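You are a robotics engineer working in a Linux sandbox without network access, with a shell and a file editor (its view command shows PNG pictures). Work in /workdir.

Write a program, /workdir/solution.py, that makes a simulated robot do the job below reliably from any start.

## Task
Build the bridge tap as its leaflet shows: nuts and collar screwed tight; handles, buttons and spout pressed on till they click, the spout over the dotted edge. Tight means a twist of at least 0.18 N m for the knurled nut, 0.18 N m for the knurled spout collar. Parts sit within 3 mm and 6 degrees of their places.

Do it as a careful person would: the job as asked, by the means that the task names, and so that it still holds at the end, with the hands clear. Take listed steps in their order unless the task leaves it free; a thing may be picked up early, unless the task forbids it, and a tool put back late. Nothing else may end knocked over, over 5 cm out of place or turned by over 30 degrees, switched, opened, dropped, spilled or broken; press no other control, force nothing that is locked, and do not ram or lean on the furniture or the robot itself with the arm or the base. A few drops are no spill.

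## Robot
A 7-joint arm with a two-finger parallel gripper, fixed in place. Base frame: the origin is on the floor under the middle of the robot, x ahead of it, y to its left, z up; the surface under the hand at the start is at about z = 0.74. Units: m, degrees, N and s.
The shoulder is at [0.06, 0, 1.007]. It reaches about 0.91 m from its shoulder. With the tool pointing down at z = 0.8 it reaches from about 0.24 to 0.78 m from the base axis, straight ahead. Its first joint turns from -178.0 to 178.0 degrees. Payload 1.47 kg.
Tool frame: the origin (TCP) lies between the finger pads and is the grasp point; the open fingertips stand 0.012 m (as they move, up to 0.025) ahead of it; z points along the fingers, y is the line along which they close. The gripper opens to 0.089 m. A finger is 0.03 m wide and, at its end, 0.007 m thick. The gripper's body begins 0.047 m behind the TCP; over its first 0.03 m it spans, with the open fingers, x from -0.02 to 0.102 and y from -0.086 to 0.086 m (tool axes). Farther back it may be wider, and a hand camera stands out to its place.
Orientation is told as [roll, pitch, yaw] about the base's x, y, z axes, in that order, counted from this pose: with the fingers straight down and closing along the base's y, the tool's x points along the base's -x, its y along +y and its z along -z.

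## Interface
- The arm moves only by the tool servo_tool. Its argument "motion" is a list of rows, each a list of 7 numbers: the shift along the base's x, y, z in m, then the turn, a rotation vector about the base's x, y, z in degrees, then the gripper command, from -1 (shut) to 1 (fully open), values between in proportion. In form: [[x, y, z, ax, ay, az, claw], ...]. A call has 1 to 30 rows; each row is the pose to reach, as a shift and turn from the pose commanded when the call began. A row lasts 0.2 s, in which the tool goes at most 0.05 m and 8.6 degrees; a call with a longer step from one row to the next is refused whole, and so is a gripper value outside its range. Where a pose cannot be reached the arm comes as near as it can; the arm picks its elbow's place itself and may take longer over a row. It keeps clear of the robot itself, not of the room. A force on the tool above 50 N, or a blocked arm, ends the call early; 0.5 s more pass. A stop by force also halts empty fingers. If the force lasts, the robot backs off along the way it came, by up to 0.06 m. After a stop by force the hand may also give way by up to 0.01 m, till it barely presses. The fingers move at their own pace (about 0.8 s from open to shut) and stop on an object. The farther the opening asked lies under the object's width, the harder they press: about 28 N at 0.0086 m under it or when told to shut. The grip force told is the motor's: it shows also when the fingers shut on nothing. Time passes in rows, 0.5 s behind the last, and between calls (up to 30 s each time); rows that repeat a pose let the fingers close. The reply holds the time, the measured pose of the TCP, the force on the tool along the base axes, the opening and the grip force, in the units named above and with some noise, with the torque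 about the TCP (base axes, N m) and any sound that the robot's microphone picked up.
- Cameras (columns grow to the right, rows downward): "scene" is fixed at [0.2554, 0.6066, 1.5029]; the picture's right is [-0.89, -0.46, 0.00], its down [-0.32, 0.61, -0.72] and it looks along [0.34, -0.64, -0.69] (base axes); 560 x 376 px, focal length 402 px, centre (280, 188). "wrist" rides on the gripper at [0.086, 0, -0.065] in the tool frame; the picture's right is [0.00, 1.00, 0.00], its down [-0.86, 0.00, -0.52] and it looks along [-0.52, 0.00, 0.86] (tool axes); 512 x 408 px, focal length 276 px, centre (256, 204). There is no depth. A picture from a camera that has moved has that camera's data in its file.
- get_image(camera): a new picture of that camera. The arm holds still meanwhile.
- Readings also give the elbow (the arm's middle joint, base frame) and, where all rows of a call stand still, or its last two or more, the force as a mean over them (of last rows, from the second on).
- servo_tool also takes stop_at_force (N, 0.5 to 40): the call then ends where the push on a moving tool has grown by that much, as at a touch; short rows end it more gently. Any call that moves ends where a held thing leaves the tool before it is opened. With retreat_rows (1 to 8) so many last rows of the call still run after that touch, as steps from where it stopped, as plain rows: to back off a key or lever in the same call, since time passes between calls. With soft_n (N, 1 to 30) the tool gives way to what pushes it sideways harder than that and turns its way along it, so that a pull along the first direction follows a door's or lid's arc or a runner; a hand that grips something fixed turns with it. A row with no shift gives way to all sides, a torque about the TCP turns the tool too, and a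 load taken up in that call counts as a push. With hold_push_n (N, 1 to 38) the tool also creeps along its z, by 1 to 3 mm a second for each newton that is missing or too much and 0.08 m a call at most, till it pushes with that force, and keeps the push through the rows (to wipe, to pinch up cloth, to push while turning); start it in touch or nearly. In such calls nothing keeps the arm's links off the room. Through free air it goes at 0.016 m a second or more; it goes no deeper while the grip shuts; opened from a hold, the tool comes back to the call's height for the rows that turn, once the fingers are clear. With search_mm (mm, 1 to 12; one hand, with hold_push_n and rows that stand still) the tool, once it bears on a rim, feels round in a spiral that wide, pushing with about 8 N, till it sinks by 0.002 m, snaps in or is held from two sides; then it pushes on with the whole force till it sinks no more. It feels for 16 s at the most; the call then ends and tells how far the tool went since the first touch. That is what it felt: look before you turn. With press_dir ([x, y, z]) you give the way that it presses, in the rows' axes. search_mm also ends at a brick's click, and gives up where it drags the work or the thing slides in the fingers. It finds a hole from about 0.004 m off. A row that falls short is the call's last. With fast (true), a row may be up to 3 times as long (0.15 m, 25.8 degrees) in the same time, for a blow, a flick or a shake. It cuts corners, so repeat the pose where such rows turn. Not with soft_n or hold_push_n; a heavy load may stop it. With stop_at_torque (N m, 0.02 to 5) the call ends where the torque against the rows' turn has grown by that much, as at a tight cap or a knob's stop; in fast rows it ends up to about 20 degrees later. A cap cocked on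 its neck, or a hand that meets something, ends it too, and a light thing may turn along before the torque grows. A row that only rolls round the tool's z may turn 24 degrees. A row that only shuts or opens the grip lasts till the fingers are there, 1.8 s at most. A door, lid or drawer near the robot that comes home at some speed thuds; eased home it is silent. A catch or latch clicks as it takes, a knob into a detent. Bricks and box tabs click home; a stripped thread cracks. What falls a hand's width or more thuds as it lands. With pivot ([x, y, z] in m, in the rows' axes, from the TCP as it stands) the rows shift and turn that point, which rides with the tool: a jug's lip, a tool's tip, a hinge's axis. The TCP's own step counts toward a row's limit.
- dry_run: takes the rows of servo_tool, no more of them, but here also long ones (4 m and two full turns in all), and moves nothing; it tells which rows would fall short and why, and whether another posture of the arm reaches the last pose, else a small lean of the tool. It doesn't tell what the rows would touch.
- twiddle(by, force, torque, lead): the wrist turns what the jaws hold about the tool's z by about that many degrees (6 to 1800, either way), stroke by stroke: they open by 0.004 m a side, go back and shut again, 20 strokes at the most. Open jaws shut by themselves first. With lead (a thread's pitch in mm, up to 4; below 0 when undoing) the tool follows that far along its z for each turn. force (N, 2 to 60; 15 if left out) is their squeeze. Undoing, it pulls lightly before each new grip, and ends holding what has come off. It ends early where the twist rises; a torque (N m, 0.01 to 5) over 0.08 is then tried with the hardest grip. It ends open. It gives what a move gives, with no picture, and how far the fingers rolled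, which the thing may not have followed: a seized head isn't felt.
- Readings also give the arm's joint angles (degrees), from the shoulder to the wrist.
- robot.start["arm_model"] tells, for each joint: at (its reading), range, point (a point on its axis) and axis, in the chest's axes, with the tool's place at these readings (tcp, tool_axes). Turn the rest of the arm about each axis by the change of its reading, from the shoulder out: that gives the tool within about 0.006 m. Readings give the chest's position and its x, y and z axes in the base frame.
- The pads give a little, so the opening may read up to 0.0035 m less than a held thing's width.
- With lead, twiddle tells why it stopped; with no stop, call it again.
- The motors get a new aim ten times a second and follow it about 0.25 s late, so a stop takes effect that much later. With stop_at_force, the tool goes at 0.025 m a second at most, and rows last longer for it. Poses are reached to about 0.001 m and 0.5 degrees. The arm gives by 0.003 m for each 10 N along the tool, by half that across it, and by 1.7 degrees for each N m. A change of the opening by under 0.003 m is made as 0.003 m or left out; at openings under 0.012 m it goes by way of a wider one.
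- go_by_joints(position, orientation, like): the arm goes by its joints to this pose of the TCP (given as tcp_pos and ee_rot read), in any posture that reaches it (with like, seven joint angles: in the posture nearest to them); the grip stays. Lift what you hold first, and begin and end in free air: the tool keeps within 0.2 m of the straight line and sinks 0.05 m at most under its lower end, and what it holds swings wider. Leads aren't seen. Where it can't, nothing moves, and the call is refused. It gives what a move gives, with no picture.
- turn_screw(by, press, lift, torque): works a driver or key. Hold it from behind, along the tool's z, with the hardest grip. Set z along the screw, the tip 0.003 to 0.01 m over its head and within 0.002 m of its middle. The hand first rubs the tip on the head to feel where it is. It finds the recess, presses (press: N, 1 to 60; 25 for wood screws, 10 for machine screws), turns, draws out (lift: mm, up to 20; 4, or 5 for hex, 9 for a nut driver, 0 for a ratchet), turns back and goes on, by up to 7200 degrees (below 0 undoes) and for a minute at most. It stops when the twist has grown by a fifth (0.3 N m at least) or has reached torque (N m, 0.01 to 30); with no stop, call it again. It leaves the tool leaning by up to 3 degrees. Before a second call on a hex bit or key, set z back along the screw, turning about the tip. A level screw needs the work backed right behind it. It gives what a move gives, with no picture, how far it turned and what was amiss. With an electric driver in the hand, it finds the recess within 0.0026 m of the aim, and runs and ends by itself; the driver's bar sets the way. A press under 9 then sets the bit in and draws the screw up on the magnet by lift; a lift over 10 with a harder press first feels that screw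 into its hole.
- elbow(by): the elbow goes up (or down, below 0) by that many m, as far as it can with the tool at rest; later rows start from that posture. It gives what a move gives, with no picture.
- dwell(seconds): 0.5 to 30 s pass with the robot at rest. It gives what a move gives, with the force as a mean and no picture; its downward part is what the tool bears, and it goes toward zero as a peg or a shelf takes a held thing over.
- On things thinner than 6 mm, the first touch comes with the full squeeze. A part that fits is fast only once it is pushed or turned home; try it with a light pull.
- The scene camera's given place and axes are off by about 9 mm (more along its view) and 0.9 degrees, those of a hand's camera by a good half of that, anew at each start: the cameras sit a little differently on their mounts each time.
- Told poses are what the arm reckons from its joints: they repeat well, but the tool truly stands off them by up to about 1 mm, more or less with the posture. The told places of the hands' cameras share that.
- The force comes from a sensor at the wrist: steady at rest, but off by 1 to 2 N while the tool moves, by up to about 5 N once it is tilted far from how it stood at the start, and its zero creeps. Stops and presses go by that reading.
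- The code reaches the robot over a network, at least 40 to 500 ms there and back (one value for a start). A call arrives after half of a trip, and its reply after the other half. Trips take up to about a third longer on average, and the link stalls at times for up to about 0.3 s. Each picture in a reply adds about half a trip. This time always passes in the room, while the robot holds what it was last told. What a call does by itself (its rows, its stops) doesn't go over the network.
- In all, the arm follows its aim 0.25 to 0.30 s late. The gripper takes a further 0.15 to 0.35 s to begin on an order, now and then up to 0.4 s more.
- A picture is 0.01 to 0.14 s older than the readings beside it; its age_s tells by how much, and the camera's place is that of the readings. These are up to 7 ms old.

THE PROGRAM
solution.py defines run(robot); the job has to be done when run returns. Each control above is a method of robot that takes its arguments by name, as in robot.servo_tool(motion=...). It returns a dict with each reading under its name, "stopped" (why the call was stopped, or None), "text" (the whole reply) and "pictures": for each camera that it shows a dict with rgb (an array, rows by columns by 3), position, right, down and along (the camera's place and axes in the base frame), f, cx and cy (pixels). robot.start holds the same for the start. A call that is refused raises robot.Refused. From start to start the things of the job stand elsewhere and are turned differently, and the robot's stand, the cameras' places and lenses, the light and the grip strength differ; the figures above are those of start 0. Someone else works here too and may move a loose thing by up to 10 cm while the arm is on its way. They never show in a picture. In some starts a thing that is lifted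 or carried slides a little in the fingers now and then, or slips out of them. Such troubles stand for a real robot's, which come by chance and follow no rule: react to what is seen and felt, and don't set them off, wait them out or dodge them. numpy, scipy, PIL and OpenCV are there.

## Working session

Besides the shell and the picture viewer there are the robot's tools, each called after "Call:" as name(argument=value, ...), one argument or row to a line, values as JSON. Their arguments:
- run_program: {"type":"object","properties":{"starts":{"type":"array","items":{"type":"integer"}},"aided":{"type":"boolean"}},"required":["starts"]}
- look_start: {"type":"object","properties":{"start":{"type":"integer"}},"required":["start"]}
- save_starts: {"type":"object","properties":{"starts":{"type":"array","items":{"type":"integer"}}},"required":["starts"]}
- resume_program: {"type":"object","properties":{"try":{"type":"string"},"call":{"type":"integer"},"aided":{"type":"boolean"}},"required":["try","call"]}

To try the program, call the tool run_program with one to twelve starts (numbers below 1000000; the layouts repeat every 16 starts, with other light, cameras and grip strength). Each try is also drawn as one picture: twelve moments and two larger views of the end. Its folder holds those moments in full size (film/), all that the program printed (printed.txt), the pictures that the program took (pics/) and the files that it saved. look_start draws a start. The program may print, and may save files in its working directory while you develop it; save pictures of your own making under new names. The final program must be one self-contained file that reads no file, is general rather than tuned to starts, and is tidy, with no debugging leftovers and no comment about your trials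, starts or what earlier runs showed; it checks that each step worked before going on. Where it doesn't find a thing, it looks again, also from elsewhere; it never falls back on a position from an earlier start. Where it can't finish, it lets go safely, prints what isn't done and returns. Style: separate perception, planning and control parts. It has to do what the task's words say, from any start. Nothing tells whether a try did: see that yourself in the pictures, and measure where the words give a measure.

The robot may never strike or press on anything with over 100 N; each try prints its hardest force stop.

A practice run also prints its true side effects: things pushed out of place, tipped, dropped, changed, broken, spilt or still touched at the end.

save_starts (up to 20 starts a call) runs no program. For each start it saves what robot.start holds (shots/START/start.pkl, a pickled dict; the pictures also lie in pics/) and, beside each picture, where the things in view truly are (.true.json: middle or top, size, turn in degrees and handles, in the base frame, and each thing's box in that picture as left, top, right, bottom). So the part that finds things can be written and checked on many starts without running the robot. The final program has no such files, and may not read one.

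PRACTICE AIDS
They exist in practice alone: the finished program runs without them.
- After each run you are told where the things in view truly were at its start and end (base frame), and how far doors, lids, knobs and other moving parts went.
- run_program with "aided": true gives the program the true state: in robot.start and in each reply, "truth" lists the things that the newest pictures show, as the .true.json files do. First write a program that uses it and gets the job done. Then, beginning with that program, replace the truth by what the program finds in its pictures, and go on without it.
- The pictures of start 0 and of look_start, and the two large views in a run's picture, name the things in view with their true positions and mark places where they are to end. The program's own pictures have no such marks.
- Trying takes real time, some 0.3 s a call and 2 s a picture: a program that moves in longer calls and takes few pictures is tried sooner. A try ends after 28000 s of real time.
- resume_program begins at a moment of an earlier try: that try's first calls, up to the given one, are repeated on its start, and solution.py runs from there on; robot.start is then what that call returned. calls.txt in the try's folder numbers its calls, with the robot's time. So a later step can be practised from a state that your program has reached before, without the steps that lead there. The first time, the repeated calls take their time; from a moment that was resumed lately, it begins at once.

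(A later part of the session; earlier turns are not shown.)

```bash
cd /workdir; cat src/25_hand.py src/30_view.py src/34_body.py
```

```text
DOWN = turn(Y, 180)          # the tool's orientation at roll, pitch and yaw zero
CAMERA_PLACE = np.array([0.086, 0, -0.065])      # roughly, in the tool frame
FULL_OPENING = 0.0889
PAD_HALF_WIDTH = 0.015
PAD_LENGTH = 0.036


def tip_reach(opening):
    """How far the fingertips stand ahead of the TCP; the fingers swing on a 55 mm linkage."""
    return np.sqrt(0.055 ** 2 - (opening / 2 - 0.009) ** 2) - 0.0299


def finger_solids(opening):
    """Fingers and their linkage in the tool frame."""
    y, tip = opening / 2 / MM, tip_reach(opening) / MM
    solids = []
    for side in (1, -1):
        for half_width, ys, zs in ((15, (y, y + 6.5), (tip - 17, tip)),
                                   (15, (y, y + 12), (tip - 40, tip - 17)),
                                   (18, (y + 3, y + 20), (tip - 56, tip - 38)),
                                   (18, (y + 5, y + 34), (tip - 68, tip - 50)),
                                   (18, (12, y + 42), (-75, tip - 64))):
            solids.append(box((-half_width, half_width), side * np.array(ys), zs))
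    return solids


PALM_SOLIDS = [box((-22, 22), (-50, 50), (-85, -47)), box((-37, 37), (-52, 52), (-160, -85)),
               box((-62, -22), (-20, 20), (-125, -68)), box((58, 110), (-23, 23), (-112, -47)),
               box((37, 85), (-22, 22), (-132, -108)), cylinder(46, (-250, -160))]


@lru_cache(maxsize=None)
def _hand_points(opening_mm):
    fingers = [solid.skin(0.008 if i % 5 < 2 else 0.018)
               for i, solid in enumerate(finger_solids(opening_mm * MM))]
    return np.concatenate(fingers + [solid.skin(0.02) for solid in PALM_SOLIDS])


def hand_points(opening):
    """Points on the skin of the hand in the tool frame."""
    return _hand_points(round(opening / MM))


def fingertip_edges(opening):
    """Points and tangents along the fingertips' outline as the wrist camera sees it, in the tool frame."""
    ends = np.array([[(15, 2.2, -1.6), (15, 5.2, -1.6)], [(15, 7.45, -3), (15, 7.45, -14)],
                     [(11, 0, -1.45), (-11, 0, -1.45)], [(-15, 0.4, -5), (-15, 0.4, -20)]]) * MM
    ends = ends + [0, opening / 2, tip_reach(opening)]
    ends = np.concatenate([ends, ends * [1, -1, 1]])
    return (np.linspace(ends[:, 0], ends[:, 1], 6).reshape(-1, 3), np.tile(unit(ends[:, 1] - ends[:, 0]), (6, 1)))

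# ======================================================================================
# Perception
# ======================================================================================

def recent_property(method):
    """A property that is kept for the last few objects only, since it takes much memory."""
    return property(lru_cache(maxsize=10)(method))


class Camera:
    """The wrist camera's mounting error: its true pose is the told one times `correction`."""

    def __init__(self):
        self.correction = np.eye(4)


class View:
    """A wrist picture with the tool pose and opening at which it was taken."""

    def __init__(self, picture, camera, tool, opening):
        self.rgb = np.asarray(picture["rgb"], np.uint8)
        self.told = shift_by(picture["position"])
        self.told[:3, :3] = Rotation.from_matrix(
            np.transpose([picture["right"], picture["down"], picture["along"]])).as_matrix()
        self.focal = picture["f"]
        self.centre = np.array([picture["cx"], picture["cy"]]) - 0.5
        self.camera, self.tool, self.opening = camera, tool, opening
        self.blanked = moved(finger_solids(opening), tool)

    def without(self, solids):
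        """The same picture with the solids blanked out, as the fingers are."""
        view = copy(self)
        view.blanked = self.blanked + solids
        return view

    @property
    def pose(self):
        return self.told @ self.camera.correction

    def pixels(self, local):
        """Pixel positions of points given in the camera's frame."""
        return self.centre + self.focal * local[..., :2] / np.maximum(local[..., 2:], 0.01)

    def project(self, points):
        pose = self.pose
        return self.pixels((points - position(pose)) @ pose[:3, :3])

    def on_level(self, pixels, height):
        """Where the rays through the pixels meet a level plane."""
        pose = self.pose
        rays = np.concatenate([(pixels - self.centre) / self.focal, np.ones_like(pixels[..., :1])], -1) @ pose[:3, :3].T
        return position(pose) + rays * ((height - pose[2, 3]) / np.minimum(rays[..., 2:], -0.05))

    def shows(self, points, solids=()):
        """Which points are in the picture, and hidden neither by the fingers nor by the solids."""
        pixels = self.project(points)
        shown = ((pixels > 3) & (pixels < np.array(self.rgb.shape[1::-1]) - 4)).all(-1)
        offsets = position(self.pose) - points
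        rays = points[..., None, :] + offsets[..., None, :] * np.linspace(0.16, 0.97, 50)[:, None] ** 2
        fingers = moved(finger_solids(self.opening), self.tool)
        return shown & (distance_to(fingers + list(solids), rays, 0.005).min(-1) > 0.001)

    @recent_property
    def smooth(self):
        return blurred(self.rgb.astype(np.float32) / 255, 0.7)

    @recent_property
    def free(self):
        """1 where the picture is not blanked out, else 0."""
        return self.uncovered(self.blanked)

    def uncovered(self, solids):
        """1 where the picture shows none of the solids, else 0."""
        mask = np.ones(self.rgb.shape[:2], np.uint8)
        for solid in solids:
            corners = self.project(solid.corners())
            cv2.fillConvexPoly(mask, cv2.convexHull(corners.round().astype(np.int32)), 0)
        return cv2.erode(mask, np.ones((7, 7), np.uint8)).astype(np.float32)

    @recent_property
    def tones(self):
        """Redness and blueness, both counted from the colour of the wood, and brightness; all logarithmic."""
        logs = np.log(blurred(self.smooth, 0.7) + 0.03)
        hues = logs[..., ::2] - logs[..., 1:2]
        wood = np.array([0.14, -0.19])
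        for reach in (0.14, 0.07):
            near = hues[::4, ::4][norm(hues[::4, ::4] - wood) < reach]
            wood = np.median(near, 0) if len(near) > 500 else wood
        return hues[..., 0] - wood[0], hues[..., 1] - wood[1], logs.mean(2)

    @recent_property
    def finishes(self):
        """For each finish, how much each pixel speaks for it (up to 1) or against it (down to -1)."""
        redness, blueness, brightness = self.tones
        red, blue = ramp(redness + 0.4 * blueness, 0.12, 0.32), ramp(blueness - redness, 0.45, 0.7)
        brass = ramp(-blueness, 0.13, 0.3) * (1 - red)
        coloured = np.maximum.reduce([red, blue, brass])
        grey = ramp(blueness - redness, 0.07, 0.19) * (1 - coloured)
        white, black = ramp(brightness, -1.2, -0.7), ramp(-brightness, 1.15, 1.55) * (1 - coloured)
        votes = {HIDDEN: 0 * grey, RED: 2 * red - 1, BLUE: 2 * blue - 1, BRASS: 2 * brass - 1,
                 CHROME: 1.6 * grey - 0.6 - 0.4 * coloured, MIRRORED_WOOD: 0.1 - 0.5 * grey - 0.6 * coloured,
                 WHITE: grey * (0.7 + 1.3 * white) - 1,
                 BLACK: black * (1 + grey) - 1 + 0.4 * grey * (1 - black)}
        return np.stack([votes[finish] * self.free for finish in sorted(votes)]).astype(np.float16)

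    @recent_property
    def foreign(self):
        """From 0 where a pixel looks like the ground around it to 1 where it stands out."""
        window = int(0.045 * self.focal / (self.pose[2, 3] - NOMINAL_BOARD_HEIGHT)) * 2 + 1
        levels = np.clip(np.dstack(self.tones) * [200, 200, 70] + [128, 128, 230], 0, 255).astype(np.uint8)
        redness, blueness, brightness = np.moveaxis((levels - cv2.medianBlur(levels, window).astype(np.float32)) / [200, 200, 70], -1, 0)
        hue = ramp(np.hypot(redness, blueness), 0.06, 0.16)
        return np.maximum(hue, ramp(-brightness, 0.45, 0.9)).astype(np.float32) * self.free

    @recent_property
    def edges(self):
        """Edges as vectors at twice their angle, about 1 long on a clear edge, for each of BLURS."""
        redness, blueness, _ = self.tones
        channels = np.dstack([np.log(self.smooth.mean(2) + 0.1), 0.9 * redness, 0.9 * blueness]).astype(np.float32)
        dx, dy = (cv2.Sobel(channels, -1, *order, scale=1 / 8) for order in ((1, 0), (0, 1)))
        energy = (dx * dx + dy * dy).sum(2)
        scale = self.free / (0.55 * energy + 0.9 * blurred(energy, 2) + 0.03 ** 2)
        sharp = np.dstack([(dx * dx - dy * dy).sum(2) * scale, 2 * (dx * dy).sum(2) * scale])
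        return [blurred(sharp, blur) * np.hypot(1, blur / 1.6) for blur in BLURS]


BLURS = np.array([0.4, 1.2, 2.2, 3.6])      # pixels


def blurred(image, sigma):
    return cv2.GaussianBlur(image, (0, 0), sigma)


def ramp(values, low, high):
    return np.clip((values - low) / (high - low), 0, 1)


def sample(image, pixels):
    """Values of the image at the pixel positions; zero outside it."""
    flat = np.ascontiguousarray(pixels, np.float32).reshape(-1, pixels.shape[-2], 2)
    values = cv2.remap(image, flat, None, cv2.INTER_LINEAR)
    return values.reshape(pixels.shape[:-1] + image.shape[2:])


@dataclass
class EdgeMatch:
    """Model edge points, and for each the nearby line in a picture on which it should lie."""
    view: View
    points: np.ndarray
    targets: np.ndarray
    normals: np.ndarray
    weights: np.ndarray
    anchor: np.ndarray = None      # the model's pose, if that is known and not to be fitted

    def misses(self, pose):
        pixels = self.view.project(apply(pose if self.anchor is None else self.anchor, self.points))
        return ((pixels - self.targets) * self.normals).sum(1)


def match_edges(view, points, tangents, pose, reach, solids=None):
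    """Searches across each edge of a model, up to `reach` pixels, for the strongest step in colour."""
    if solids is not None:
        shown = view.shows(apply(pose, points), solids)
        points, tangents = points[shown], tangents[shown]
    if not len(points):
        return EdgeMatch(view, points, *np.zeros((2, 0, 2)), np.zeros(0))
    pixels = view.project(apply(pose, points))
    along = unit(view.project(apply(pose, points + MM * tangents)) - pixels)
    normals = along[:, ::-1] * [1, -1]
    offsets = np.arange(-reach - 1, reach + 1.1, 0.5)
    lines = pixels[:, None] + normals[:, None] * offsets[:, None]
    profile = sum(sample(view.smooth, lines + side * along[:, None]) for side in (-1.2, 0, 1.2)) / 3
    steps = norm(profile[:, 2:] - profile[:, :-2]) / (profile[:, 1:-1].mean(2) + 0.25)
    before, middle, after = steps[:, :-2], steps[:, 1:-1], steps[:, 2:]
    merit = np.where((middle >= before) & (middle > after), np.sqrt(middle), 0) * np.exp(-(offsets[2:-2] / reach) ** 2)
    best = np.arange(len(points)), merit.argmax(1)
    bend = np.minimum(before[best] - 2 * middle[best] + after[best], -1e-6)
    found = offsets[2:-2][best[1]] + np.clip(0.25 * (before[best] - after[best]) / bend, -0.25, 0.25)
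    weights = (merit[best] > 0) * middle[best] ** 2 / (middle[best] ** 2 + 0.08 ** 2)
    return EdgeMatch(view, points, pixels + normals * found[:, None], normals, weights)


def fit_edges(match_all, pose_of, spreads, reaches):
    """Finds parameters, near zero by their spreads, at which a model's edges lie on those of the pictures.

    pose_of(parameters) gives the model's pose; match_all(pose, reach) gives its EdgeMatch in each picture.
    Returns the parameters and the share of the visible edges that was found in place.
    """
    spreads = np.asarray(spreads, float)
    scaled = np.zeros(len(spreads))
    for reach in reaches:
        matches = match_all(pose_of(scaled * spreads), reach)
        weights = np.concatenate([match.weights for match in matches])

        def misses(values):
            pose = pose_of(values * spreads)
            return np.concatenate([match.misses(pose) for match in matches])

        base = left = misses(scaled)
        slopes = np.stack([(misses(scaled + 0.01 * step) - base) / 0.01 for step in np.eye(len(scaled))], -1)
        for _ in range(6):
            trust = weights / (1 + (left / (0.3 * reach + 0.1)) ** 2) ** 2
            change = -np.linalg.solve(slopes.T @ (slopes * trust[:, None]) + 2 * np.eye(len(scaled)),
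                                      slopes.T @ (trust * base) + 2 * scaled)
            left = base + slopes @ change
        scaled = scaled + change
    return scaled * spreads, np.sum(weights * (np.abs(left) < 0.8)) / max(len(left), 1)


def colour_spots(view, colour):
    """Centres and areas, in pixels, of the red or the blue spots in a picture."""
    red, green, blue = np.moveaxis(view.smooth + 0.04, -1, 0)
    mask = (red > 1.55 * green) & (green < 1.25 * blue) if colour == RED else (blue > 1.4 * red) & (blue > 1.15 * green)
    _, _, stats, centres = cv2.connectedComponentsWithStats(mask.astype(np.uint8))
    areas = stats[1:, cv2.CC_STAT_AREA]
    return centres[1:][areas > 12], areas[areas > 12]


def body_matches(views, pose, reach, solids=()):
    solids = [solid.moved(pose) for solid in BODY_SOLIDS] + list(solids)
    return [match_edges(view, *BODY_EDGES, pose, reach, solids) for view in views]


def fit_body(views, pose, reaches, spreads, solids=()):
    """The body's pose, shifted and turned about z to suit the pictures, and the share of its edges found."""
    def pose_of(values):
        return nudged(pose, [*values[:3], 0, 0, values[3]])

    values, share = fit_edges(lambda trial, reach: body_matches(views, trial, reach, solids), pose_of, spreads, reaches)
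    return pose_of(values), share


def find_body(views, height):
    """Looks for a red and a blue dot the right distance apart with the body's edges around them."""
    spots = {colour: [] for colour in DOTS}
    for colour, view in product(DOTS, views):
        for spot in view.on_level(colour_spots(view, colour)[0], height + DOTS[colour][2]):
            if all(norm(spot - known) > 0.008 for known, _ in spots[colour]):
                spots[colour].append((spot, view))
    best, best_share = None, 0.3
    for (red, red_view), (blue, blue_view) in product(spots[RED], spots[BLUE]):
        span = red - blue
        if abs(norm(span) - norm(DOTS[RED] - DOTS[BLUE])) < 0.022:
            pose = (shift_by((red + blue) / 2) @ turn(Z, np.degrees(np.arctan2(-span[0], span[1])))
                    @ shift_by(-(DOTS[RED] + DOTS[BLUE]) / 2))
            share = np.mean([fit_body([view], pose, (6, 4, 2, 1.5), (0.008, 0.008, 0.008, 3))[1]
                             for view in {red_view, blue_view}])
            if share > best_share:
                best, best_share = pose, share
    return best


def calibrate(camera, views, body):
    """Fits the camera's mounting together with the body's pose; returns that pose and the share of edges found.

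    The dots give a first fit and the body's edges the fine one. Pictures from an upright tool can't
    tell the camera's place along the tool, so the fingertips are used for that.
    """
    spreads = np.array([0.005] * 3 + [0.6] * 3 + [0.01] * 3 + [2])
    along_tool = (inverse(views[0].told) @ views[0].tool)[:3, 2]

    def pose_of(values):
        camera.correction = nudged(np.eye(4), values[:6])
        return nudged(body, [*values[6:9], 0, 0, values[9]])

    spots = [(view, DOTS[colour], colour_spots(view, colour)[0]) for view in views for colour in DOTS]

    def dot_misses(scaled):
        pose = pose_of(scaled * spreads)
        misses = [found - view.project(apply(pose, dot)) for view, dot, found in spots if len(found)]
        return np.concatenate([miss[norm(miss).argmin()] for miss in misses] + [scaled])

    scaled = np.zeros(len(spreads))
    for softness in (10, 3):
        scaled = least_squares(dot_misses, scaled, loss="cauchy", f_scale=softness).x
    start = scaled * spreads
    start += fit_edges(lambda pose, reach: body_matches(views, pose, reach),
                       lambda values: pose_of(start + values), spreads, (6, 4, 3))[0]

    def finger_matches(reach):
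        return [replace(match_edges(view, *fingertip_edges(view.opening), view.tool, reach), anchor=view.tool)
                for view in views]

    def finger_fit(values):
        pose_of(values)
        return sum(np.sum(match.weights * np.exp(-match.misses(None) ** 2 / 2)) for match in finger_matches(2))

    start = max((start + np.r_[offset * along_tool, 0, 0, 0, 0, 0, -offset, 0]
                 for offset in np.arange(-0.02, 0.02, 0.0007)), key=finger_fit)
    values, share = fit_edges(lambda pose, reach: body_matches(views, pose, reach) + finger_matches(reach),
                              lambda values: pose_of(start + values), spreads, (3, 2, 1.5, 1.5))
    return pose_of(start + values), share
```

```bash
cd /workdir; cat src/36_search.py src/38_scene.py
```

```text
def evidence(shape, poses, view, blur):
    """How well the picture bears out the shape at each of the poses, in millimetres of matching edge."""
    local = (inverse(view.pose) @ poses).astype(np.float32)
    middles = apply(local, shape.middle[None])[:, 0]
    toward_camera = -(middles[:, None] @ local[:, :3, :3])[:, 0]
    table, index = shape.outlines, (toward_camera @ shape.DIRECTIONS.T).argmax(1)
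    points = apply(local, table.points[index])
    tangents = table.tangents[index] @ np.swapaxes(local[:, :3, :3], 1, 2)
    du, dv = (tangents[..., i] - tangents[..., 2] * points[..., i] / points[..., 2] for i in (0, 1))
    level = np.abs(BLURS - blur * view.focal / np.median(middles[:, 2])).argmin()
    found = sample(view.edges[level], view.pixels(points))
    edges = ((found[..., 0] * (dv * dv - du * du) - 2 * found[..., 1] * du * dv) / (du * du + dv * dv + 1e-6)).mean(1)
    height, width = view.free.shape
    u, v = np.moveaxis(view.pixels(apply(local, table.face_points[index])).round().astype(int), -1, 0)
    inside = (u >= 0) & (u < width) & (v >= 0) & (v < height)
    finishes = table.finishes[index]
    mirrors_ground = (table.reflections[index] @ poses[:, 2, :3, None])[..., 0] < 0
    finishes = np.where((finishes == CHROME) & mirrors_ground, MIRRORED_WOOD, finishes)
    faces = (view.finishes[finishes, v.clip(0, height - 1), u.clip(0, width - 1)] * inside).mean(1)
    return (edges - 0.15) * table.length[index] / MM + 0.1 * faces * table.area[index] / MM ** 2


def gap_under(kind, poses, ground):
    """How far the kind floats over the ground at each pose; negative where it would sink in."""
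    return distance_to(ground, apply(poses, kind.shape.hull), 0.03).min(1)


def resting(kind, poses, ground):
    """The poses set down on each level of the ground, as far as the kind can lie there."""
    lowest = apply(poses, kind.shape.hull)[..., 2].min(1)
    poses = np.concatenate([shift(z=solid.pose[2, 3] + solid.half[2] - lowest) @ poses for solid in ground
                            if solid.distance(position(poses) * [1, 1, 0] + solid.pose[2, 3] * Z).min() < 0.02])
    return poses[np.abs(gap_under(kind, poses, ground)) < 0.004]


def climb(merit, poses, pivot, stages, freedom=np.ones(6)):
    """Improves the best of the poses by random trials about a pivot in their own frame; returns the very best.

    merit(poses, blur) scores poses. Each stage gives the blur, how many poses go on, and the trials' spread.
    """
    random = np.random.default_rng(0)
    for blur, count, shift_spread, turn_spread in stages:
        poses = poses[np.argsort(-merit(poses, blur))[:count]]
        for _ in range(2):
            steps = random.normal(size=(len(poses), max(14, 96 // count), 6)) * freedom
            steps *= [shift_spread] * 3 + [turn_spread] * 3
            steps[:, 0] = 0
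            trials = nudged(poses[:, None] @ shift_by(pivot), steps) @ shift_by(-pivot)
            scores = merit(trials.reshape(-1, 4, 4), blur).reshape(len(poses), -1)
            poses = trials[np.arange(len(poses)), scores.argmax(1)]
    best = scores.max(1).argmax()
    return poses[best], scores[best].max()


STAGES = [(0.002, 14, 0.0015, 8), (0.0012, 6, 0.001, 5), (0.0006, 3, 0.0005, 3), (0.0003, 1, 0.0003, 2)]


def settle_in(kind, views, seeds, ground, stages):
    """The pose, climbed to from the seeds, in which the kind rests on the ground and best explains the pictures."""
    def merit(poses, blur):
        unrest = np.maximum(np.abs(gap_under(kind, poses, ground)) - 0.0015, 0) / MM
        return np.mean([evidence(kind.shape, poses, view, blur) for view in views], 0) - 4 * unrest

    seeds = resting(kind, seeds @ shift_by(-kind.shape.middle), ground)
    batches = np.array_split(seeds, len(seeds) // 20000 + 1)
    seeds = np.concatenate([batch[np.argsort(-merit(batch, stages[0][0]))[:100]] for batch in batches])
    return climb(merit, seeds, kind.shape.middle, stages)


def recognise_spout(views, spot, ground, reach):
    """Like recognise, for the spout lying on either side."""
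    offsets = np.arange(-reach, reach + MM, 0.014)
    x, y, yaw, side = grid(spot[0] + offsets, spot[1] + offsets, np.arange(0, 360, 10), (90, -90))
    stages = [(0.006, 40, 0.005, 5), (0.004, 14, 0.003, 4), (0.002, 6, 0.002, 2), (0.001, 2, 0.001, 1)]
    return settle_in(SPOUT, views, shift(x, y, spot[2]) @ turn(Z, yaw) @ turn(X, side), ground, stages)


def recognise(kind, views, spot, ground):
    """The pose near the spot in which the kind best explains the pictures, and the evidence for it.

    Close to the spot it is tried in all attitudes; farther off only standing, inverted and lying.
    """
    plain = np.concatenate([[Z, -Z], turn(Z, np.arange(0, 360, 24))[:, :3, 0]])
    spins = turn(Z, np.arange(0, kind.period, 22.5) if kind.period else [0])
    seeds = []
    for axes, reach in ((sphere_directions(70), 0.008), (plain[:2], 0.028), (plain[2:], 0.02)):
        axes = axes[axes[:, 2] > -0.01] if kind.reversible else axes
        attitudes = (turn_onto(Z, axes)[:, None] @ spins).reshape(-1, 4, 4)
        x, y = grid(*[np.arange(-reach, reach + MM, 0.004)] * 2)
        places = shift(x + spot[0], y + spot[1], spot[2])[np.hypot(x, y) < reach + MM]
        seeds.append((places[:, None] @ attitudes).reshape(-1, 4, 4))
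    return settle_in(kind, views, np.concatenate(seeds), ground, STAGES)


def part_matches(kind, views, pose, reach, solids=()):
    matches = []
    for view in views:
        outline = kind.shape.outline(position(inverse(pose) @ view.pose))
        matches.append(match_edges(view, outline.points, outline.tangents, pose, reach, solids))
    return matches


def fit_part(kind, views, pose, spreads, reaches=(2, 1.5, 1.5), solids=()):
    """The pose refined on the pictures' edges, free by the spreads, and the share of the kind's edges found."""
    middle = shift_by(kind.shape.middle)

    def pose_of(values):
        return nudged(pose @ middle, values) @ inverse(middle)

    values, share = fit_edges(lambda trial, reach: part_matches(kind, views, trial, reach, solids),
                              pose_of, spreads, reaches)
    return pose_of(values), share


def slipped(pose, opening, slips):
    """The pose, in the tool frame, of a held part once it has slid down its axis and swung between the pads."""
    slide, swing = np.moveaxis(slips, -1, 0)
    pads = shift(z=tip_reach(opening) - 0.006)
    return pads @ turn(Y, swing) @ inverse(pads) @ pose @ shift(z=-slide)


def fit_slip(held, view, start):
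    """The slide and swing near the start that best lay a held part over the picture, and the share of edges found."""
    values, share = fit_edges(lambda pose, reach: part_matches(held.kind, [view], pose, reach),
                              lambda values: view.tool @ slipped(held.pose, view.opening, start + values),
                              (0.002, 3), (3, 2, 1.5, 1.5))
    return start + values, share


def find_slip(held, view, before):
    """The slide and swing of a held part; a big change from those before must explain the picture better."""
    starts = before + np.stack(grid(np.arange(-3, 16) * MM, np.arange(-24, 25, 3)), -1)
    scores = evidence(held.kind.shape, view.tool @ slipped(held.pose, view.opening, starts), view, 0.0005)
    near = fit_slip(held, view, before)
    far = max((fit_slip(held, view, start) for start in starts[np.argsort(-scores)[:3]]), key=lambda fit: fit[1])
    return far if far[1] > near[1] + 0.08 else near

def fit_plate(shape, views, pose, reaches, spreads, solids):
    """The pose of a flat rectangle refined on its rim, and the share of the rim that was found."""
    rim = shape.creases.any(1)
    values, share = fit_edges(
        lambda trial, reach: [match_edges(view, shape.points[rim], shape.creases[rim], trial, reach, solids) for view in views],
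        lambda values: nudged(pose, values), spreads, reaches)
    return nudged(pose, values), share


def find_leaflet(views, board, solids):
    """Looks behind the board for a leaning sheet that is paper inside and wood in front; gives its foot's pose."""
    x, y, yaw = grid(np.arange(0.13, 0.3, 0.01), np.arange(-0.24, 0.241, 0.012), np.arange(-12, 13, 3))
    feet = board @ shift(x, y, -BOARD_THICKNESS) @ turn(Z, yaw)
    inside = apply(LEAFLET_LEAN, np.stack(grid(np.linspace(-0.135, 0.135, 5), np.linspace(-0.197, 0.197, 7), 0), -1))
    outside = apply(LEAFLET_LEAN, np.stack(np.c_[grid(np.linspace(-0.135, 0.135, 7), (-0.223, 0.223), 0),
                                                grid(-0.163, np.linspace(-0.197, 0.197, 9), 0)], -1))
    score = 0
    for view in views:
        paper = blurred(view.finishes[CHROME] - 0.2 * view.free, 2) * view.uncovered(solids)
        score += sample(paper, view.project(apply(feet, inside))).sum(1) - sample(paper, view.project(apply(feet, outside))).sum(1)
    return feet[score.argmax()]


def level_map(views, images, cells, solids):
    """The images laid onto the cells and averaged, nearer views counting more; and how well each cell is seen."""
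    total, seen = 0, 0
    for view, image in zip(views, images):
        values, weights = np.moveaxis(sample(np.dstack([image, view.free * view.uncovered(solids)]), view.project(cells)), -1, 0)
        weights = weights * (0.3 / norm(cells - position(view.pose))) ** 2
        total, seen = total + weights * values, seen + weights
    return total / np.maximum(seen, 1e-6), seen


def find_cloths(views, board, solids):
    """Boxes around the big blue patches beside the board."""
    size = 0.01
    x, y = np.meshgrid(np.arange(-0.6, 0.6, size), np.arange(-0.8, 0.8, size), indexing="ij")
    local = np.stack([x, y, 0 * x], -1)
    blue, seen = level_map(views, [view.finishes[BLUE] for view in views], apply(board, local), solids)
    labels, count = ndimage.label(ndimage.binary_opening((blue > 0.3) & (seen > 0), np.ones((4, 4))))
    patches = [local[labels == label] / MM for label in range(1, count + 1)]
    return [box(*np.transpose([patch.min(0) - 12, patch.max(0) + [12, 12, 90]])).moved(board) for patch in patches]


@dataclass(eq=False)
class Part:
    kind: Kind
    pose: np.ndarray
    evidence: float = 0.0
    views: list = field(default_factory=list)         # from close by

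    @property
    def solids(self):
        return moved(self.kind.solids, self.pose)

    @property
    def middle(self):
        return apply(self.pose, self.kind.shape.middle[None])[0]

    @property
    def stands(self):
        return tilt_of(self.pose) < 1


class Scene:
    """What is known of the workplace."""

    LEAST_EVIDENCE = 30
    LEAST_SHARE = 0.27       # of a part's edges that must be found in place

    def __init__(self):
        self.body = None
        self.board = None
        self.surroundings = []
        self.loose = []
        self.mounted = []            # parts whose poses are given in the body's frame
        self.unknown_below = NOMINAL_BOARD_HEIGHT + 0.27

    def ground(self):
        """The table, the board and the body's slab."""
        if self.board is None:
            return []
        return [box((-1500, 1500), (-1500, 1500), (-100, -BOARD_THICKNESS / MM)).moved(self.board),
                box((-125, 125), (-370, 370), (-40, 0)).moved(self.board), BODY_SOLIDS[0].moved(self.body)]

    def tap(self):
        """The body with what is mounted on it."""
        return moved(BODY_SOLIDS + [solid for part in self.mounted for solid in part.solids], self.body)

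    def fixtures(self):
        spouts = [solid for part in self.loose if part.kind is SPOUT for solid in part.solids]
        return self.tap() + moved(STAND_SOLIDS, self.board) + self.surroundings + spouts

    def standing(self, without=None):
        """Everything that stands on the ground, but for one loose part."""
        if self.board is None:
            return []
        return (self.tap() + moved(STAND_SOLIDS, self.board) + self.surroundings
                + [solid for part in self.loose if part is not without for solid in part.solids])

    def solids(self, without=None):
        return self.ground()[:2] + self.standing(without)

    def map_fixtures(self, views):
        """Finds the board, the spout on its stand, the leaflet and any cloth."""
        solids = moved(BODY_SOLIDS + STAND_SOLIDS + moved(SPOUT.solids, SPOUT_ON_STAND), self.body)
        self.board, _ = fit_plate(BOARD_TOP, views, self.body, (10, 6, 3, 2), [0.01, 0.01, 1e-4, 0.01, 0.01, 2], solids)
        sheet, _ = fit_plate(LEAFLET_SHEET, views, find_leaflet(views, self.board, solids) @ LEAFLET_LEAN,
                             (10, 7, 5, 3, 2), [0.01, 0.01, 0.003, 0.5, 0.5, 2], solids)
        leaflet = moved(LEAFLET_SOLIDS, sheet @ inverse(LEAFLET_LEAN))
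        self.surroundings = leaflet + find_cloths(views, self.board, solids + leaflet)
        self.loose = [Part(SPOUT, self.board @ SPOUT_ON_STAND)]

    def map_parts(self, views, hiding=(), least_seen=0.2):
        """Forgets the small parts whose places the pictures show bare, and takes in those that are new."""
        size = 0.003
        x, y = np.meshgrid(np.arange(-0.34, 0.34, size), np.arange(-0.56, 0.56, size), indexing="ij")
        cells = apply(self.board, np.stack([x, y, 0 * x + 0.005], -1))
        fixtures = self.fixtures() + list(hiding)
        foreign, seen = level_map(views, [view.foreign for view in views], cells, fixtures)
        seen = seen > least_seen
        foreign = blurred(foreign * seen, 0.006 / size)
        for part in list(self.loose):
            near = norm((cells - part.middle)[..., :2]) < 0.014
            if part.kind is not SPOUT and near.any() and seen[near].all() and foreign[near].max() < 0.15:
                self.loose.remove(part)
        peaks = (foreign == ndimage.maximum_filter(foreign, 7)) & (foreign > 0.36)
        for spot in cells[peaks][np.argsort(-foreign[peaks])]:
            showing = sorted((view for view in views if view.shows(spot[None], fixtures)[0]),
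                             key=lambda view: norm(position(view.pose) - spot))
            for _ in range(2):
                part = showing and not self._explains(spot, showing) and self.identify(showing[:3], spot)
                if not part:
                    break
                self.loose.append(part)

    def _explains(self, spot, views):
        """Whether one of the cameras sees a known part in front of the spot."""
        rays = np.array([spot + np.arange(-0.02, 0.06, 0.004)[:, None] * unit(position(view.pose) - spot) for view in views])
        return distance_to([solid for part in self.loose for solid in part.solids], rays).min() < 0.005

    def identify(self, views, spot):
        """The part near the spot that best explains what the known parts leave unexplained; or None.

        From close by, enough of its edges must be found in place. From afar, a doubtful part is returned as well.
        """
        known = [solid for part in self.loose if part.kind is not SPOUT and norm(part.middle - spot) < 0.1
                 for solid in part.solids]
        views, standing = [view.without(known) for view in views], self.standing()
        is_far, found = norm(position(views[0].pose) - spot) > 0.3, {}
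        for _ in range(2):
            parts = [Part(kind, *recognise(kind, views, spot, self.ground())) for kind in SMALL_KINDS]
            for part in sorted(parts, key=lambda part: -part.evidence)[:3]:
                sunk = -distance_to(standing, apply(part.pose, part.kind.skin)).min()
                if part.evidence > self.LEAST_EVIDENCE and sunk < 0.012 and distance_to(standing, part.middle) > 0.003:
                    found[part] = fit_part(part.kind, views, part.pose, [0.001] * 3 + [4] * 3, solids=standing)[1]
            best = max(found, key=lambda part: part.evidence * found[part], default=None)
            if best is None or found[best] > self.LEAST_SHARE:
                return best
            spot = best.middle
        return replace(best, evidence=0.0) if is_far else None

    def refine(self, part, views):
        """Fits a loose part's pose closely; one that is nearly upright is taken to stand on the ground."""
        kind, solids = part.kind, self.standing(part)
        middle = shift_by(kind.shape.middle)
        if kind.reversible and tilt_of(part.pose) > 90:
            part.pose = part.pose @ middle @ turn(Y, 180) @ inverse(middle)
        if kind is SPOUT:
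            spreads = [0.003, 0.003, 1e-4, 0.001, 0.001, 2] if part.stands else [0.003] * 3 + [2] * 3
            part.pose, _ = fit_part(kind, views, part.pose, spreads, (8, 5, 3, 2, 1.5), solids)
            return
        if not part.stands:
            part.pose, _ = fit_part(kind, views, part.pose, [0.001] * 3 + [4] * 3, solids=solids)
        if tilt_of(part.pose) < 10:
            levels = np.array([solid.pose[2, 3] + solid.half[2] for solid in self.ground()])
            level = levels[np.abs(levels - part.pose[2, 3]).argmin()]
            upright = placed_at(turn(Z, yaw_of(part.pose)), part.middle * [1, 1, 0] + level * Z)
            spreads = [0.002, 0.002, 1e-4, 0.001, 0.001, 4 if kind.period else 0.001]
            part.pose, _ = fit_part(kind, views, upright, spreads, (3, 2, 1.5), solids)
```

```bash
cd /workdir; cat src/50_kinematics.py src/55_paths.py src/58_grasps.py
```

```text
# ======================================================================================
# Planning
# ======================================================================================

class Kinematics:
    """The arm's geometry as the robot tells it. Postures are solved with the elbow up."""

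    ELBOW_UP = np.array([0.0, 35, 0, 80, 0, 65, 0])
    LEAST_BEND = 32      # of the elbow joint, which keeps the arm from stretching fully
    STIFFNESS = np.array([1500, 1500, 1000, 1000, 1000, 800, 800])      # of the joints, N m per radian

    def __init__(self, start):
        model = start["arm_model"]
        chest = shift_by(start["chest position"])
        tool = shift_by(model["tcp"])
        tool[:3, :3] = Rotation.from_matrix(np.transpose(model["tool_axes"])).as_matrix()
        self.tool = chest @ tool
        self.rest = np.array(model["at"], float)
        self.limits = np.array(model["range"], float) + [4, -4]
        self.axes = unit(model["axis"])
        self.points = apply(chest, np.array(model["point"], float))
        self.shoulder = self.points[1]

    def forward(self, joints):
        """Tool poses, and a point on each joint's axis and its direction, for rows of joint angles."""
        chain = np.tile(np.eye(4), (len(joints), 1, 1))
        points, axes = [], []
        for point, axis, angles in zip(self.points, self.axes, (joints - self.rest).T):
            points.append(chain[:, :3, :3] @ point + position(chain))
            axes.append(chain[:, :3, :3] @ axis)
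            link = turn(axis, angles)
            link[:, :3, 3] = point - link[:, :3, :3] @ point
            chain = chain @ link
        return chain @ self.tool, np.stack(points, 1), np.stack(axes, 1)

    def jacobian(self, joints):
        """Tool poses, and the tool's shift and turn for each radian of each joint."""
        poses, points, axes = self.forward(joints)
        columns = np.concatenate([np.cross(axes, position(poses)[:, None] - points), axes], -1)
        return poses, np.swapaxes(columns, 1, 2)

    def give(self, joints, force):
        """The step by which the tool's aim must lead its pose for it to exert that force."""
        (pose,), (jacobian,) = self.jacobian(joints[None])
        step = jacobian @ (jacobian[:3].T @ force / self.STIFFNESS)
        shifted = step[:3] + 0.00015 * (force + axis_of(pose) * (axis_of(pose) @ force))
        return np.r_[shifted, np.degrees(step[3:])] / 0.84

    def guess(self, poses):
        """Rough joint angles: the arm swung toward each pose, and the hand rolled to suit it."""
        joints = np.tile(self.ELBOW_UP, (len(poses), 1))
        left = inverse(self.forward(joints[:1])[0])
        offsets = position(poses) - self.shoulder
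        joints[:, 0] = np.degrees(np.arctan2(offsets[:, 1], offsets[:, 0]))
        left = left @ turn(Z, -joints[:, 0]) @ poses
        joints[:, 6] = np.degrees(np.arctan2(left[:, 1, 0] - left[:, 0, 1], left[:, 0, 0] + left[:, 1, 1]))
        return joints

    def solve(self, poses):
        """Joint angles for the poses, and which of the poses can be reached."""
        joints = self.guess(poses)
        weights = np.array([1, 1, 1, 0.3, 0.3, 0.3])
        for _ in range(16):
            reached, jacobian = self.jacobian(joints)
            errors = step_between(reached, poses) * weights
            errors[:, 3:] = np.radians(errors[:, 3:])
            jacobian = jacobian * weights[:, None]
            jacobian[:, :, 2] = 0
            transposed = np.swapaxes(jacobian, 1, 2)
            change = np.degrees(transposed @ np.linalg.solve(jacobian @ transposed + 2e-4 * np.eye(6),
                                                             errors[..., None]))[..., 0]
            joints += change * np.minimum(1, 25 / (np.abs(change).max(1, keepdims=True) + 1e-9))
            joints[:, 3] = np.maximum(joints[:, 3], self.LEAST_BEND)
        joints[:, 6] = wrapped(joints[:, 6])
        within = ((joints > self.limits[:, 0]) & (joints < self.limits[:, 1])).all(1)
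        return joints, within & (norm(errors) < 0.0005)

    def link_spheres(self, joints):
        """Centres and radii of spheres that cover the upper arm, the forearm and the wrist."""
        _, points, axes = self.forward(joints)
        shoulder, upper, elbow, wrist, flange = (points[:, i] for i in (1, 2, 3, 5, 6))
        centres = [shoulder + (upper - shoulder) * share for share in (0.35, 0.5, 0.65, 0.8, 1.0)]
        centres += [elbow] + [wrist - axes[:, 4] * back for back in np.arange(0, 0.33, 0.04)] + [flange]
        return np.stack(centres, 1), np.array([0.058] * 6 + [0.052] * 10)

    def may_reach(self, poses):
        """A quick test that weeds out most poses that are too far away."""
        flange = position(poses) - 0.247 * axis_of(poses) - self.shoulder
        along = (flange * axis_of(poses)).sum(-1)
        across = np.sqrt(np.maximum(norm(flange) ** 2 - along ** 2, 0))
        return np.hypot(across - 0.076, along) < 0.65


class Pathfinder:
    """Finds postures, viewpoints and paths that keep the arm and the hand clear of the scene."""

    MARGIN = 0.018

    def __init__(self, kinematics, scene):
        self.kinematics = kinematics
        self.scene = scene

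    def clearance(self, joints, poses, points, solids):
        """How far the arm's links and the given tool points stay from the solids, for each pose."""
        centres, radii = self.kinematics.link_spheres(joints)
        links = (distance_to(solids, centres, 0.1) - radii).min(1)
        tool = apply(poses, points)
        above_unknown = tool[..., 2].min(1) - self.scene.unknown_below
        return np.minimum.reduce([links, distance_to(solids, tool, 0.03).min(1), above_unknown])

    def usable(self, poses, points, solids, margin):
        """Which poses can be reached with that much room around the given tool points."""
        good = self.kinematics.may_reach(poses)
        if good.any():
            joints, reached = self.kinematics.solve(poses[good])
            if reached.any():
                reached[reached] = self.clearance(joints[reached], poses[good][reached], points, solids) > margin
            good[good] = reached
        return good

    def viewpoint(self, target, distance, points, joints, earlier=(), slant=30, subject=None):
        """A tool pose that shows the target from about that distance and slant, unlike earlier sight lines."""
        yaw, pitch, bearing, stretch = grid(np.arange(0, 360, 15), (-30, -15, 0, 15, 30, 45, 60),
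                                            (6, 18, 32), (1, 1.2, 1.5, 1.9, 2.4))
        poses = turn(Z, yaw) @ turn(Y, pitch) @ DOWN
        sights = axis_of(poses @ turn(Y, -bearing))
        cameras = target - sights * (distance * stretch)[:, None]
        poses = placed_at(poses, cameras - poses[:, :3, :3] @ CAMERA_PLACE)
        cost = (np.abs(angle_between(sights, -Z) - slant) / 15 + np.abs(pitch) / 40 + np.abs(bearing - 28) / 60
                + 3 * (stretch - 1) + np.abs(self.kinematics.guess(poses)[:, 6] - joints[6]) / 200)
        for sight in earlier:
            cost += 4 * np.maximum(0, 1 - angle_between(sights, sight) / 42)
        rays = target - sights[:, None] * np.arange(0.03, distance, 0.006)[:, None]
        cost += 400 * np.maximum(0, 0.014 - distance_to(self.scene.solids(subject), rays).min(1))
        solids = self.scene.solids()
        for batch in by_cost(cost, self.kinematics.may_reach(poses)):
            good = self.usable(poses[batch], points, solids, self.MARGIN)
            if good.any():
                return poses[batch[good][0]]
        return None

    def route(self, joints, goal, points, solids):
        """Joint angles to pass through on the way to the goal pose, or None."""
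        start = self.kinematics.forward(joints[None])[0][0]
        poses = np.concatenate([[start, goal], self._refuges(start), self._refuges(goal)])
        nodes, good = self.kinematics.solve(poses)
        if not good[1]:
            return None
        nodes[0] = joints
        room = self.clearance(nodes, poses, points, solids)
        good = good & (room > self.MARGIN / 2)
        good[:2] = True
        nodes, poses, room = nodes[good], poses[good], np.minimum(room[good], self.MARGIN)
        lengths = (norm(position(poses)[:, None] - position(poses)) + 0.06
                   + norm((nodes[:, None] - nodes)[..., 3:]) / 1500)
        checked = set()
        while True:
            total, before = dijkstra(lengths, indices=0, return_predecessors=True)
            if np.isinf(total[1]):
                return None
            chain = [1]
            while chain[0] != 0:
                chain.insert(0, before[chain[0]])
            edges = [edge for edge in zip(chain, chain[1:]) if edge not in checked]
            if not edges:
                return nodes[chain]
            for a, b in edges:
                checked.add((a, b))
                if not self._is_free(nodes[a], nodes[b], room[a], room[b], points, solids):
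                    lengths[a, b] = lengths[b, a] = np.inf
                    break

    def _refuges(self, pose):
        """Poses behind, above and robot-ward of a pose, through which a path may lead."""
        inward = unit((self.kinematics.shoulder - position(pose)) * [1, 1, 0])
        upright = placed_at(turn_onto(axis_of(pose), -Z) @ pose, position(pose))
        rise, pull = grid((0.03, 0.06, 0.1, 0.15, 0.21, 0.28, 0.34), (0, 0.4, 0.9))
        lifts = shift_by(rise[:, None] * (Z + pull[:, None] * inward))
        backs = pose @ shift(z=-np.array([0.02, 0.05, 0.1, 0.16]))
        return np.concatenate([backs, lifts @ pose] + [lifts[9:] @ upright] * bool(tilt_of(pose) < 170))

    def _is_free(self, a, b, room_a, room_b, points, solids):
        """Whether a straight move of the joints keeps the margin, which may taper toward tight ends."""
        levers = np.array([0.8, 0.8, 0.5, 0.55, 0.3, 0.3, 0.11])
        count = int(norm(np.radians(b - a) * levers) / 0.012) + 3
        joints = np.linspace(a, b, count)
        poses = self.kinematics.forward(joints)[0]
        gone = np.r_[0, np.cumsum(norm(np.diff(position(poses), axis=0)))]
        needed = np.minimum(room_a + 0.15 * gone, room_b + 0.15 * (gone[-1] - gone))
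        needed = np.minimum(needed, self.MARGIN) - 0.0015
        for first in range(0, count, 12):
            part = slice(first, first + 12)
            if (self.clearance(joints[part], poses[part], points, solids) < needed[part]).any():
                return False
        return True


def by_cost(cost, allowed=True, size=32):
    """Batches of indices, the cheapest first."""
    order = np.argsort(cost)
    order = order[np.broadcast_to(allowed, cost.shape)[order]]
    return [order[first:first + size] for first in range(0, len(order), size)]


@dataclass
class Grasp:
    pose: np.ndarray      # of the tool, in the part's frame
    width: float          # of the part between the pads
    opening: float        # of the fingers as they come and go


def pad_holds(band, leans):
    """Ways to hold a band with the pads closing along its y: tool poses in the part's frame, and their costs."""
    heights = np.linspace(band.low + 2, band.high - 2, min(int((band.high - band.low) / 8 + 1.5) | 1, 7))
    lean, height, across, depth = grid(leans, heights, (-10, -5, 0, 5, 10), (3.5, 6, 8, 14))
    poses = (shift(band.offset * MM, 0, height * MM) @ turn(Y, lean) @ DOWN
             @ shift(across * MM, 0, depth * MM - tip_reach(band.width)))
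    return poses, 5 / depth + (across / 12) ** 2 + np.abs(height - heights.mean()) / (band.high - band.low) + 2 / band.radius


def lowest_hand_point(poses, width):
    """The height of the hand's lowest corner at each tool pose."""
    corners = np.concatenate([solid.corners() for solid in finger_solids(width) + PALM_SOLIDS])
    corners = corners[ConvexHull(corners).vertices]
    return (poses[..., 2, :3] @ corners.T).min(-1) + poses[..., 2, 3]


def hand_fits(kind, grasp):
    """Whether the hand can come up to the part and shut with only its pads touching."""
    points = apply(inverse(grasp.pose), kind.skin)
    on_the_way = points + np.array([0, 0.01, 0.022, 0.036])[:, None, None] * Z
    return (distance_to(finger_solids(grasp.width), points).min() > -0.0008
            and distance_to(finger_solids(grasp.opening) + PALM_SOLIDS, on_the_way).min() > 0.002)


class GraspPlanner:
    """Chooses how to take a part and where to put it down."""

    STANDOFF = 0.05
    GAPS = (0.014, 0.008)      # by how much the fingers open wider than a part: where there is room, and where not
    YAWS = np.arange(0, 360, 15)

    def __init__(self, paths):
        self.paths = paths
        self.scene = paths.scene

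    def room(self, tools, width, opening, without=None, lift=STANDOFF):
        """The room around the hand as it comes along its z, shuts and lifts; negative where that can't be done."""
        standing, ground = self.scene.standing(without), self.scene.ground()[:2]
        points = np.concatenate([hand_points(width), hand_points(opening)])
        room = np.where(self.paths.kinematics.may_reach(tools), 0.02, -1)
        backs = [tools @ shift(z=-back) for back in (0, self.STANDOFF, 0.022)]
        for poses in backs + [shift(z=lift) @ tools, shift(z=lift / 2) @ tools]:
            left = np.flatnonzero(room > 0)
            if len(left):
                joints, reached = self.paths.kinematics.solve(poses[left])
                centres, radii = self.paths.kinematics.link_spheres(joints)
                hand = apply(poses[left], points)
                room[left] = np.minimum.reduce([
                    room[left], np.where(reached, 1, -1),
                    (distance_to(ground + standing, centres, 0.1) - radii).min(1) - 0.006,
                    distance_to(standing, hand, 0.025).min(1) - 0.002,
                    np.where(distance_to(ground, hand, 0.005).min(1) > 0.0012, 1, -1)])
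        return room

    def upright(self, part, tips, joints):
        """A grasp along a standing part's axis, with the fingertips that high above its foot; or None."""
        width = part.kind.bands[0].width
        yaws = np.arange(0, 360, part.kind.period or 15)
        grasps = turn(Z, yaws) @ shift(z=tips + tip_reach(width)) @ DOWN
        tools = part.pose @ grasps
        for gap in self.GAPS:
            room = self.room(tools, width, width + gap, part)
            if room.max() > 0:
                cost = self._awkwardness(tools, part.middle, joints, part) - np.minimum(room, 0.01) / 0.004
                return Grasp(grasps[np.where(room > 0, cost, np.inf).argmin()], width, width + gap)
        return None

    def _awkwardness(self, tools, target, joints, subject=None):
        """A cost for the wrist's roll, and for things between the camera at its standoff and the target."""
        roll = wrapped(self.paths.kinematics.guess(tools)[:, 6])
        cameras = apply(tools, CAMERA_PLACE[None] - self.STANDOFF * Z)
        rays = target + (cameras - target) * np.linspace(0.2, 1, 20)[:, None]
        hidden = distance_to(self.scene.standing(subject), rays).min(1) < 0.012
        return np.abs(roll - joints[6]) / 180 + (roll / 140) ** 4 + 2 * hidden

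    def mounting_pose(self, kind, grasp, place, lift, joints):
        """The pose, among those that equal the place, in which the held part is best brought to the tap; or None."""
        places = place @ turn(Z, np.arange(0, 360, kind.period or 15))
        tools = places @ grasp.pose
        room = self.room(shift(z=0.006) @ tools, grasp.width, grasp.opening, lift=lift)
        cost = self._awkwardness(tools, position(place) + 0.03 * Z, joints) - room / 0.005
        return places[np.where(room > 0, cost, np.inf).argmin()] if room.max() > 0 else None

    def _seems_free(self, tools, width, without):
        """A quick test of reach and of a few of the hand's points."""
        opening = width + self.GAPS[1]
        tips = np.concatenate([solid.corners() for solid in finger_solids(opening)[::5]])
        free = (self.paths.kinematics.may_reach(tools)
                & (lowest_hand_point(tools, width) > self.scene.board[2, 3] - BOARD_THICKNESS))
        for points in (tips, hand_points(opening)[::-40], hand_points(opening)[::9]):
            if free.any():
                free[free] = distance_to(self.scene.solids(without), apply(tools[free], points), 0.005).min(1) > 0.0012
        return free

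    def _likely_holds(self, part, leans):
        """The pad holds, from all sides, that seem free: their spins, unspun poses, widths and costs."""
        found = []
        level_spin = 0 if part.kind.period else np.degrees(np.arctan2(part.pose[2, 1], part.pose[2, 0]))
        for band in part.kind.bands:
            poses, costs = pad_holds(band, leans)
            spins, index = grid(np.add(band.spins, level_spin), np.arange(len(poses)))
            tools = (part.pose @ turn(Z, np.add(band.spins, level_spin))[:, None] @ poses).reshape(-1, 4, 4)
            free = self._seems_free(tools, band.width, part)
            index = index[free]
            found.append((spins[free], poses[index], np.full(len(index), band.width), costs[index] + lean_of(tools[free]) / 50))
        return [np.concatenate(column) for column in zip(*found)]

    def _workable(self, part, poses, widths, costs):
        """Yields the index and the Grasp of the holds that work where the part lies, roughly the cheapest first."""
        costs = costs + np.random.default_rng(0).uniform(0, 0.5, len(costs))
        for batch in by_cost(costs, np.isfinite(costs), 32)[:150]:
            batch = batch[self.paths.usable(part.pose @ poses[batch], np.zeros((1, 3)), self.scene.solids(part), 0.004)]
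            for width, gap in product(np.unique(widths[batch]), self.GAPS):
                some = [i for i in batch[widths[batch] == width] if hand_fits(part.kind, Grasp(poses[i], width, width + gap))]
                if some:
                    room = self.room(part.pose @ poses[some], width, width + gap, part)
                    yield from ((i, Grasp(poses[i], width, width + gap)) for i in np.array(some)[room > 0])

    def slanted(self, part, place):
        """A grasp for the spout that serves both where it lies and at its place; or None.

        The pads close in the plane of its arch, so that its weight can't swing it, and the camera sees its foot.
        """
        spins, poses, widths, costs = self._likely_holds(part, np.arange(-90, 91, 15))
        poses = turn(Z, spins) @ poses
        costs += np.abs(wrapped(spins - 90, 180)) / 10
        costs += np.maximum(40 - angle_between(position(poses @ shift_by(CAMERA_PLACE)), Z), 0) / 5
        lifted = shift(z=2 * self.STANDOFF) @ place
        costs[~(self.paths.kinematics.may_reach(lifted @ poses) & self._seems_free(place @ poses, widths.max(), part))] = np.inf
        for _, grasp in self._workable(part, poses, widths, costs):
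            if self.room((place @ grasp.pose)[None], grasp.width, grasp.opening, part, 2 * self.STANDOFF)[0] > 0.003:
                return grasp
        return None

    def restanding(self, part):
        """A grasp and a pose on free ground that bring the part nearer to standing within reach; or None.

        A part that is too far over is first laid on its side, and so is the spout, which can't stand.
        A small part may be let go a little askew or aloft.
        """
        spins, poses, widths, costs = self._likely_holds(part, np.arange(-180, 180, 7.5))
        tilts, askew = np.arange(0, tilt_of(part.pose) + 45, 90), np.array([0, 8, 16, -8, -16])
        if part.kind is SPOUT:
            tilts, askew = [90], np.zeros(1)
            costs[spins % 180 != 90] = np.inf
        for tilt in tilts:
            attitudes = turn(Y, np.r_[tilt + askew, -tilt - askew])
            hull = apply(turn(Z, 90), part.kind.shape.hull)
            attitudes = shift(z=-apply(attitudes, hull)[..., 2].min(1)) @ attitudes
            tools = attitudes[:, None] @ poses
            aloft = np.zeros(tools.shape[:2])
            for width in np.unique(widths):
                aloft[:, widths == width] = np.maximum(0.002 - lowest_hand_point(tools[:, widths == width], width), 0)
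            extra = np.abs(np.tile(askew, 2))[:, None] / 8 + aloft / 0.002 + lean_of(tools) / 50
            extra[aloft > 0.005] = np.inf
            best = extra.argmin(0)
            for i, grasp in islice(self._workable(part, turn(Z, spins) @ poses, widths, costs + extra.min(0)), 12):
                attitude = shift(z=aloft[best[i], i]) @ attitudes[best[i]] @ turn(Z, -spins[i])
                place = self.free_place(part.kind, attitude, grasp, part)
                if place is not None:
                    return grasp, place
        return None

    def free_place(self, kind, attitude, grasp, without=None):
        """Where on level, open ground and well within reach a held part can be put down in that attitude; or None."""
        size, shoulder = 0.01, self.paths.kinematics.shoulder
        x, y = np.meshgrid(np.arange(-0.34, 0.341, size), np.arange(-0.6, 0.601, size), indexing="ij")
        outside = np.maximum(np.abs(x) - 0.125, np.abs(y) - 0.37)
        cells = apply(self.scene.board, np.stack([x, y, -BOARD_THICKNESS * (outside > 0)], -1))
        space = np.minimum(distance_to(self.scene.standing(without), cells + 0.015 * Z, 0.07), 3 * np.abs(outside))
        away = norm((cells - shoulder)[..., :2])
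        rows, columns = np.nonzero((space > 0.03) & (away > 0.33) & (away < 0.66))
        rows, columns = rows[::3], columns[::3]
        attitudes = turn(Z, self.YAWS) @ shift_by(-apply(attitude, kind.shape.middle[None])[0] * [1, 1, 0]) @ attitude
        footprints = apply(turn(Z, -yaw_of(self.scene.board)) @ attitudes, kind.skin[::4])[..., :2] / size
        spaces = ndimage.map_coordinates(space, [rows[:, None, None] + footprints[..., 0],
                                                 columns[:, None, None] + footprints[..., 1]], order=1).min(-1)
        spots = cells[rows, columns]
        costs = np.abs(away[rows, columns] - 0.52) / 0.1 - spaces.max(1) / 0.012 + np.abs(outside[rows, columns]) / 0.15
        costs[spaces.max(1) < 0.022] = np.inf
        for _ in range(6):
            if np.isinf(costs).all():
                break
            best = costs.argmin()
            costs[norm(spots - spots[best]) < 0.06] = np.inf
            places = shift_by(spots[best]) @ attitudes[spaces[best] > 0.7 * spaces[best].max()]
            tools = places @ grasp.pose
            room = self.room(tools, grasp.width, grasp.opening, without)
            if room.max() > 0.004:
                outward = axis_of(tools) @ unit((spots[best] - shoulder) * [1, 1, 0])
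                cost = self._awkwardness(tools, spots[best], np.zeros(7), without) - room / 0.005 - 2 * outward
                return places[np.where(room > 0.004, cost, np.inf).argmin()]
        return None
```

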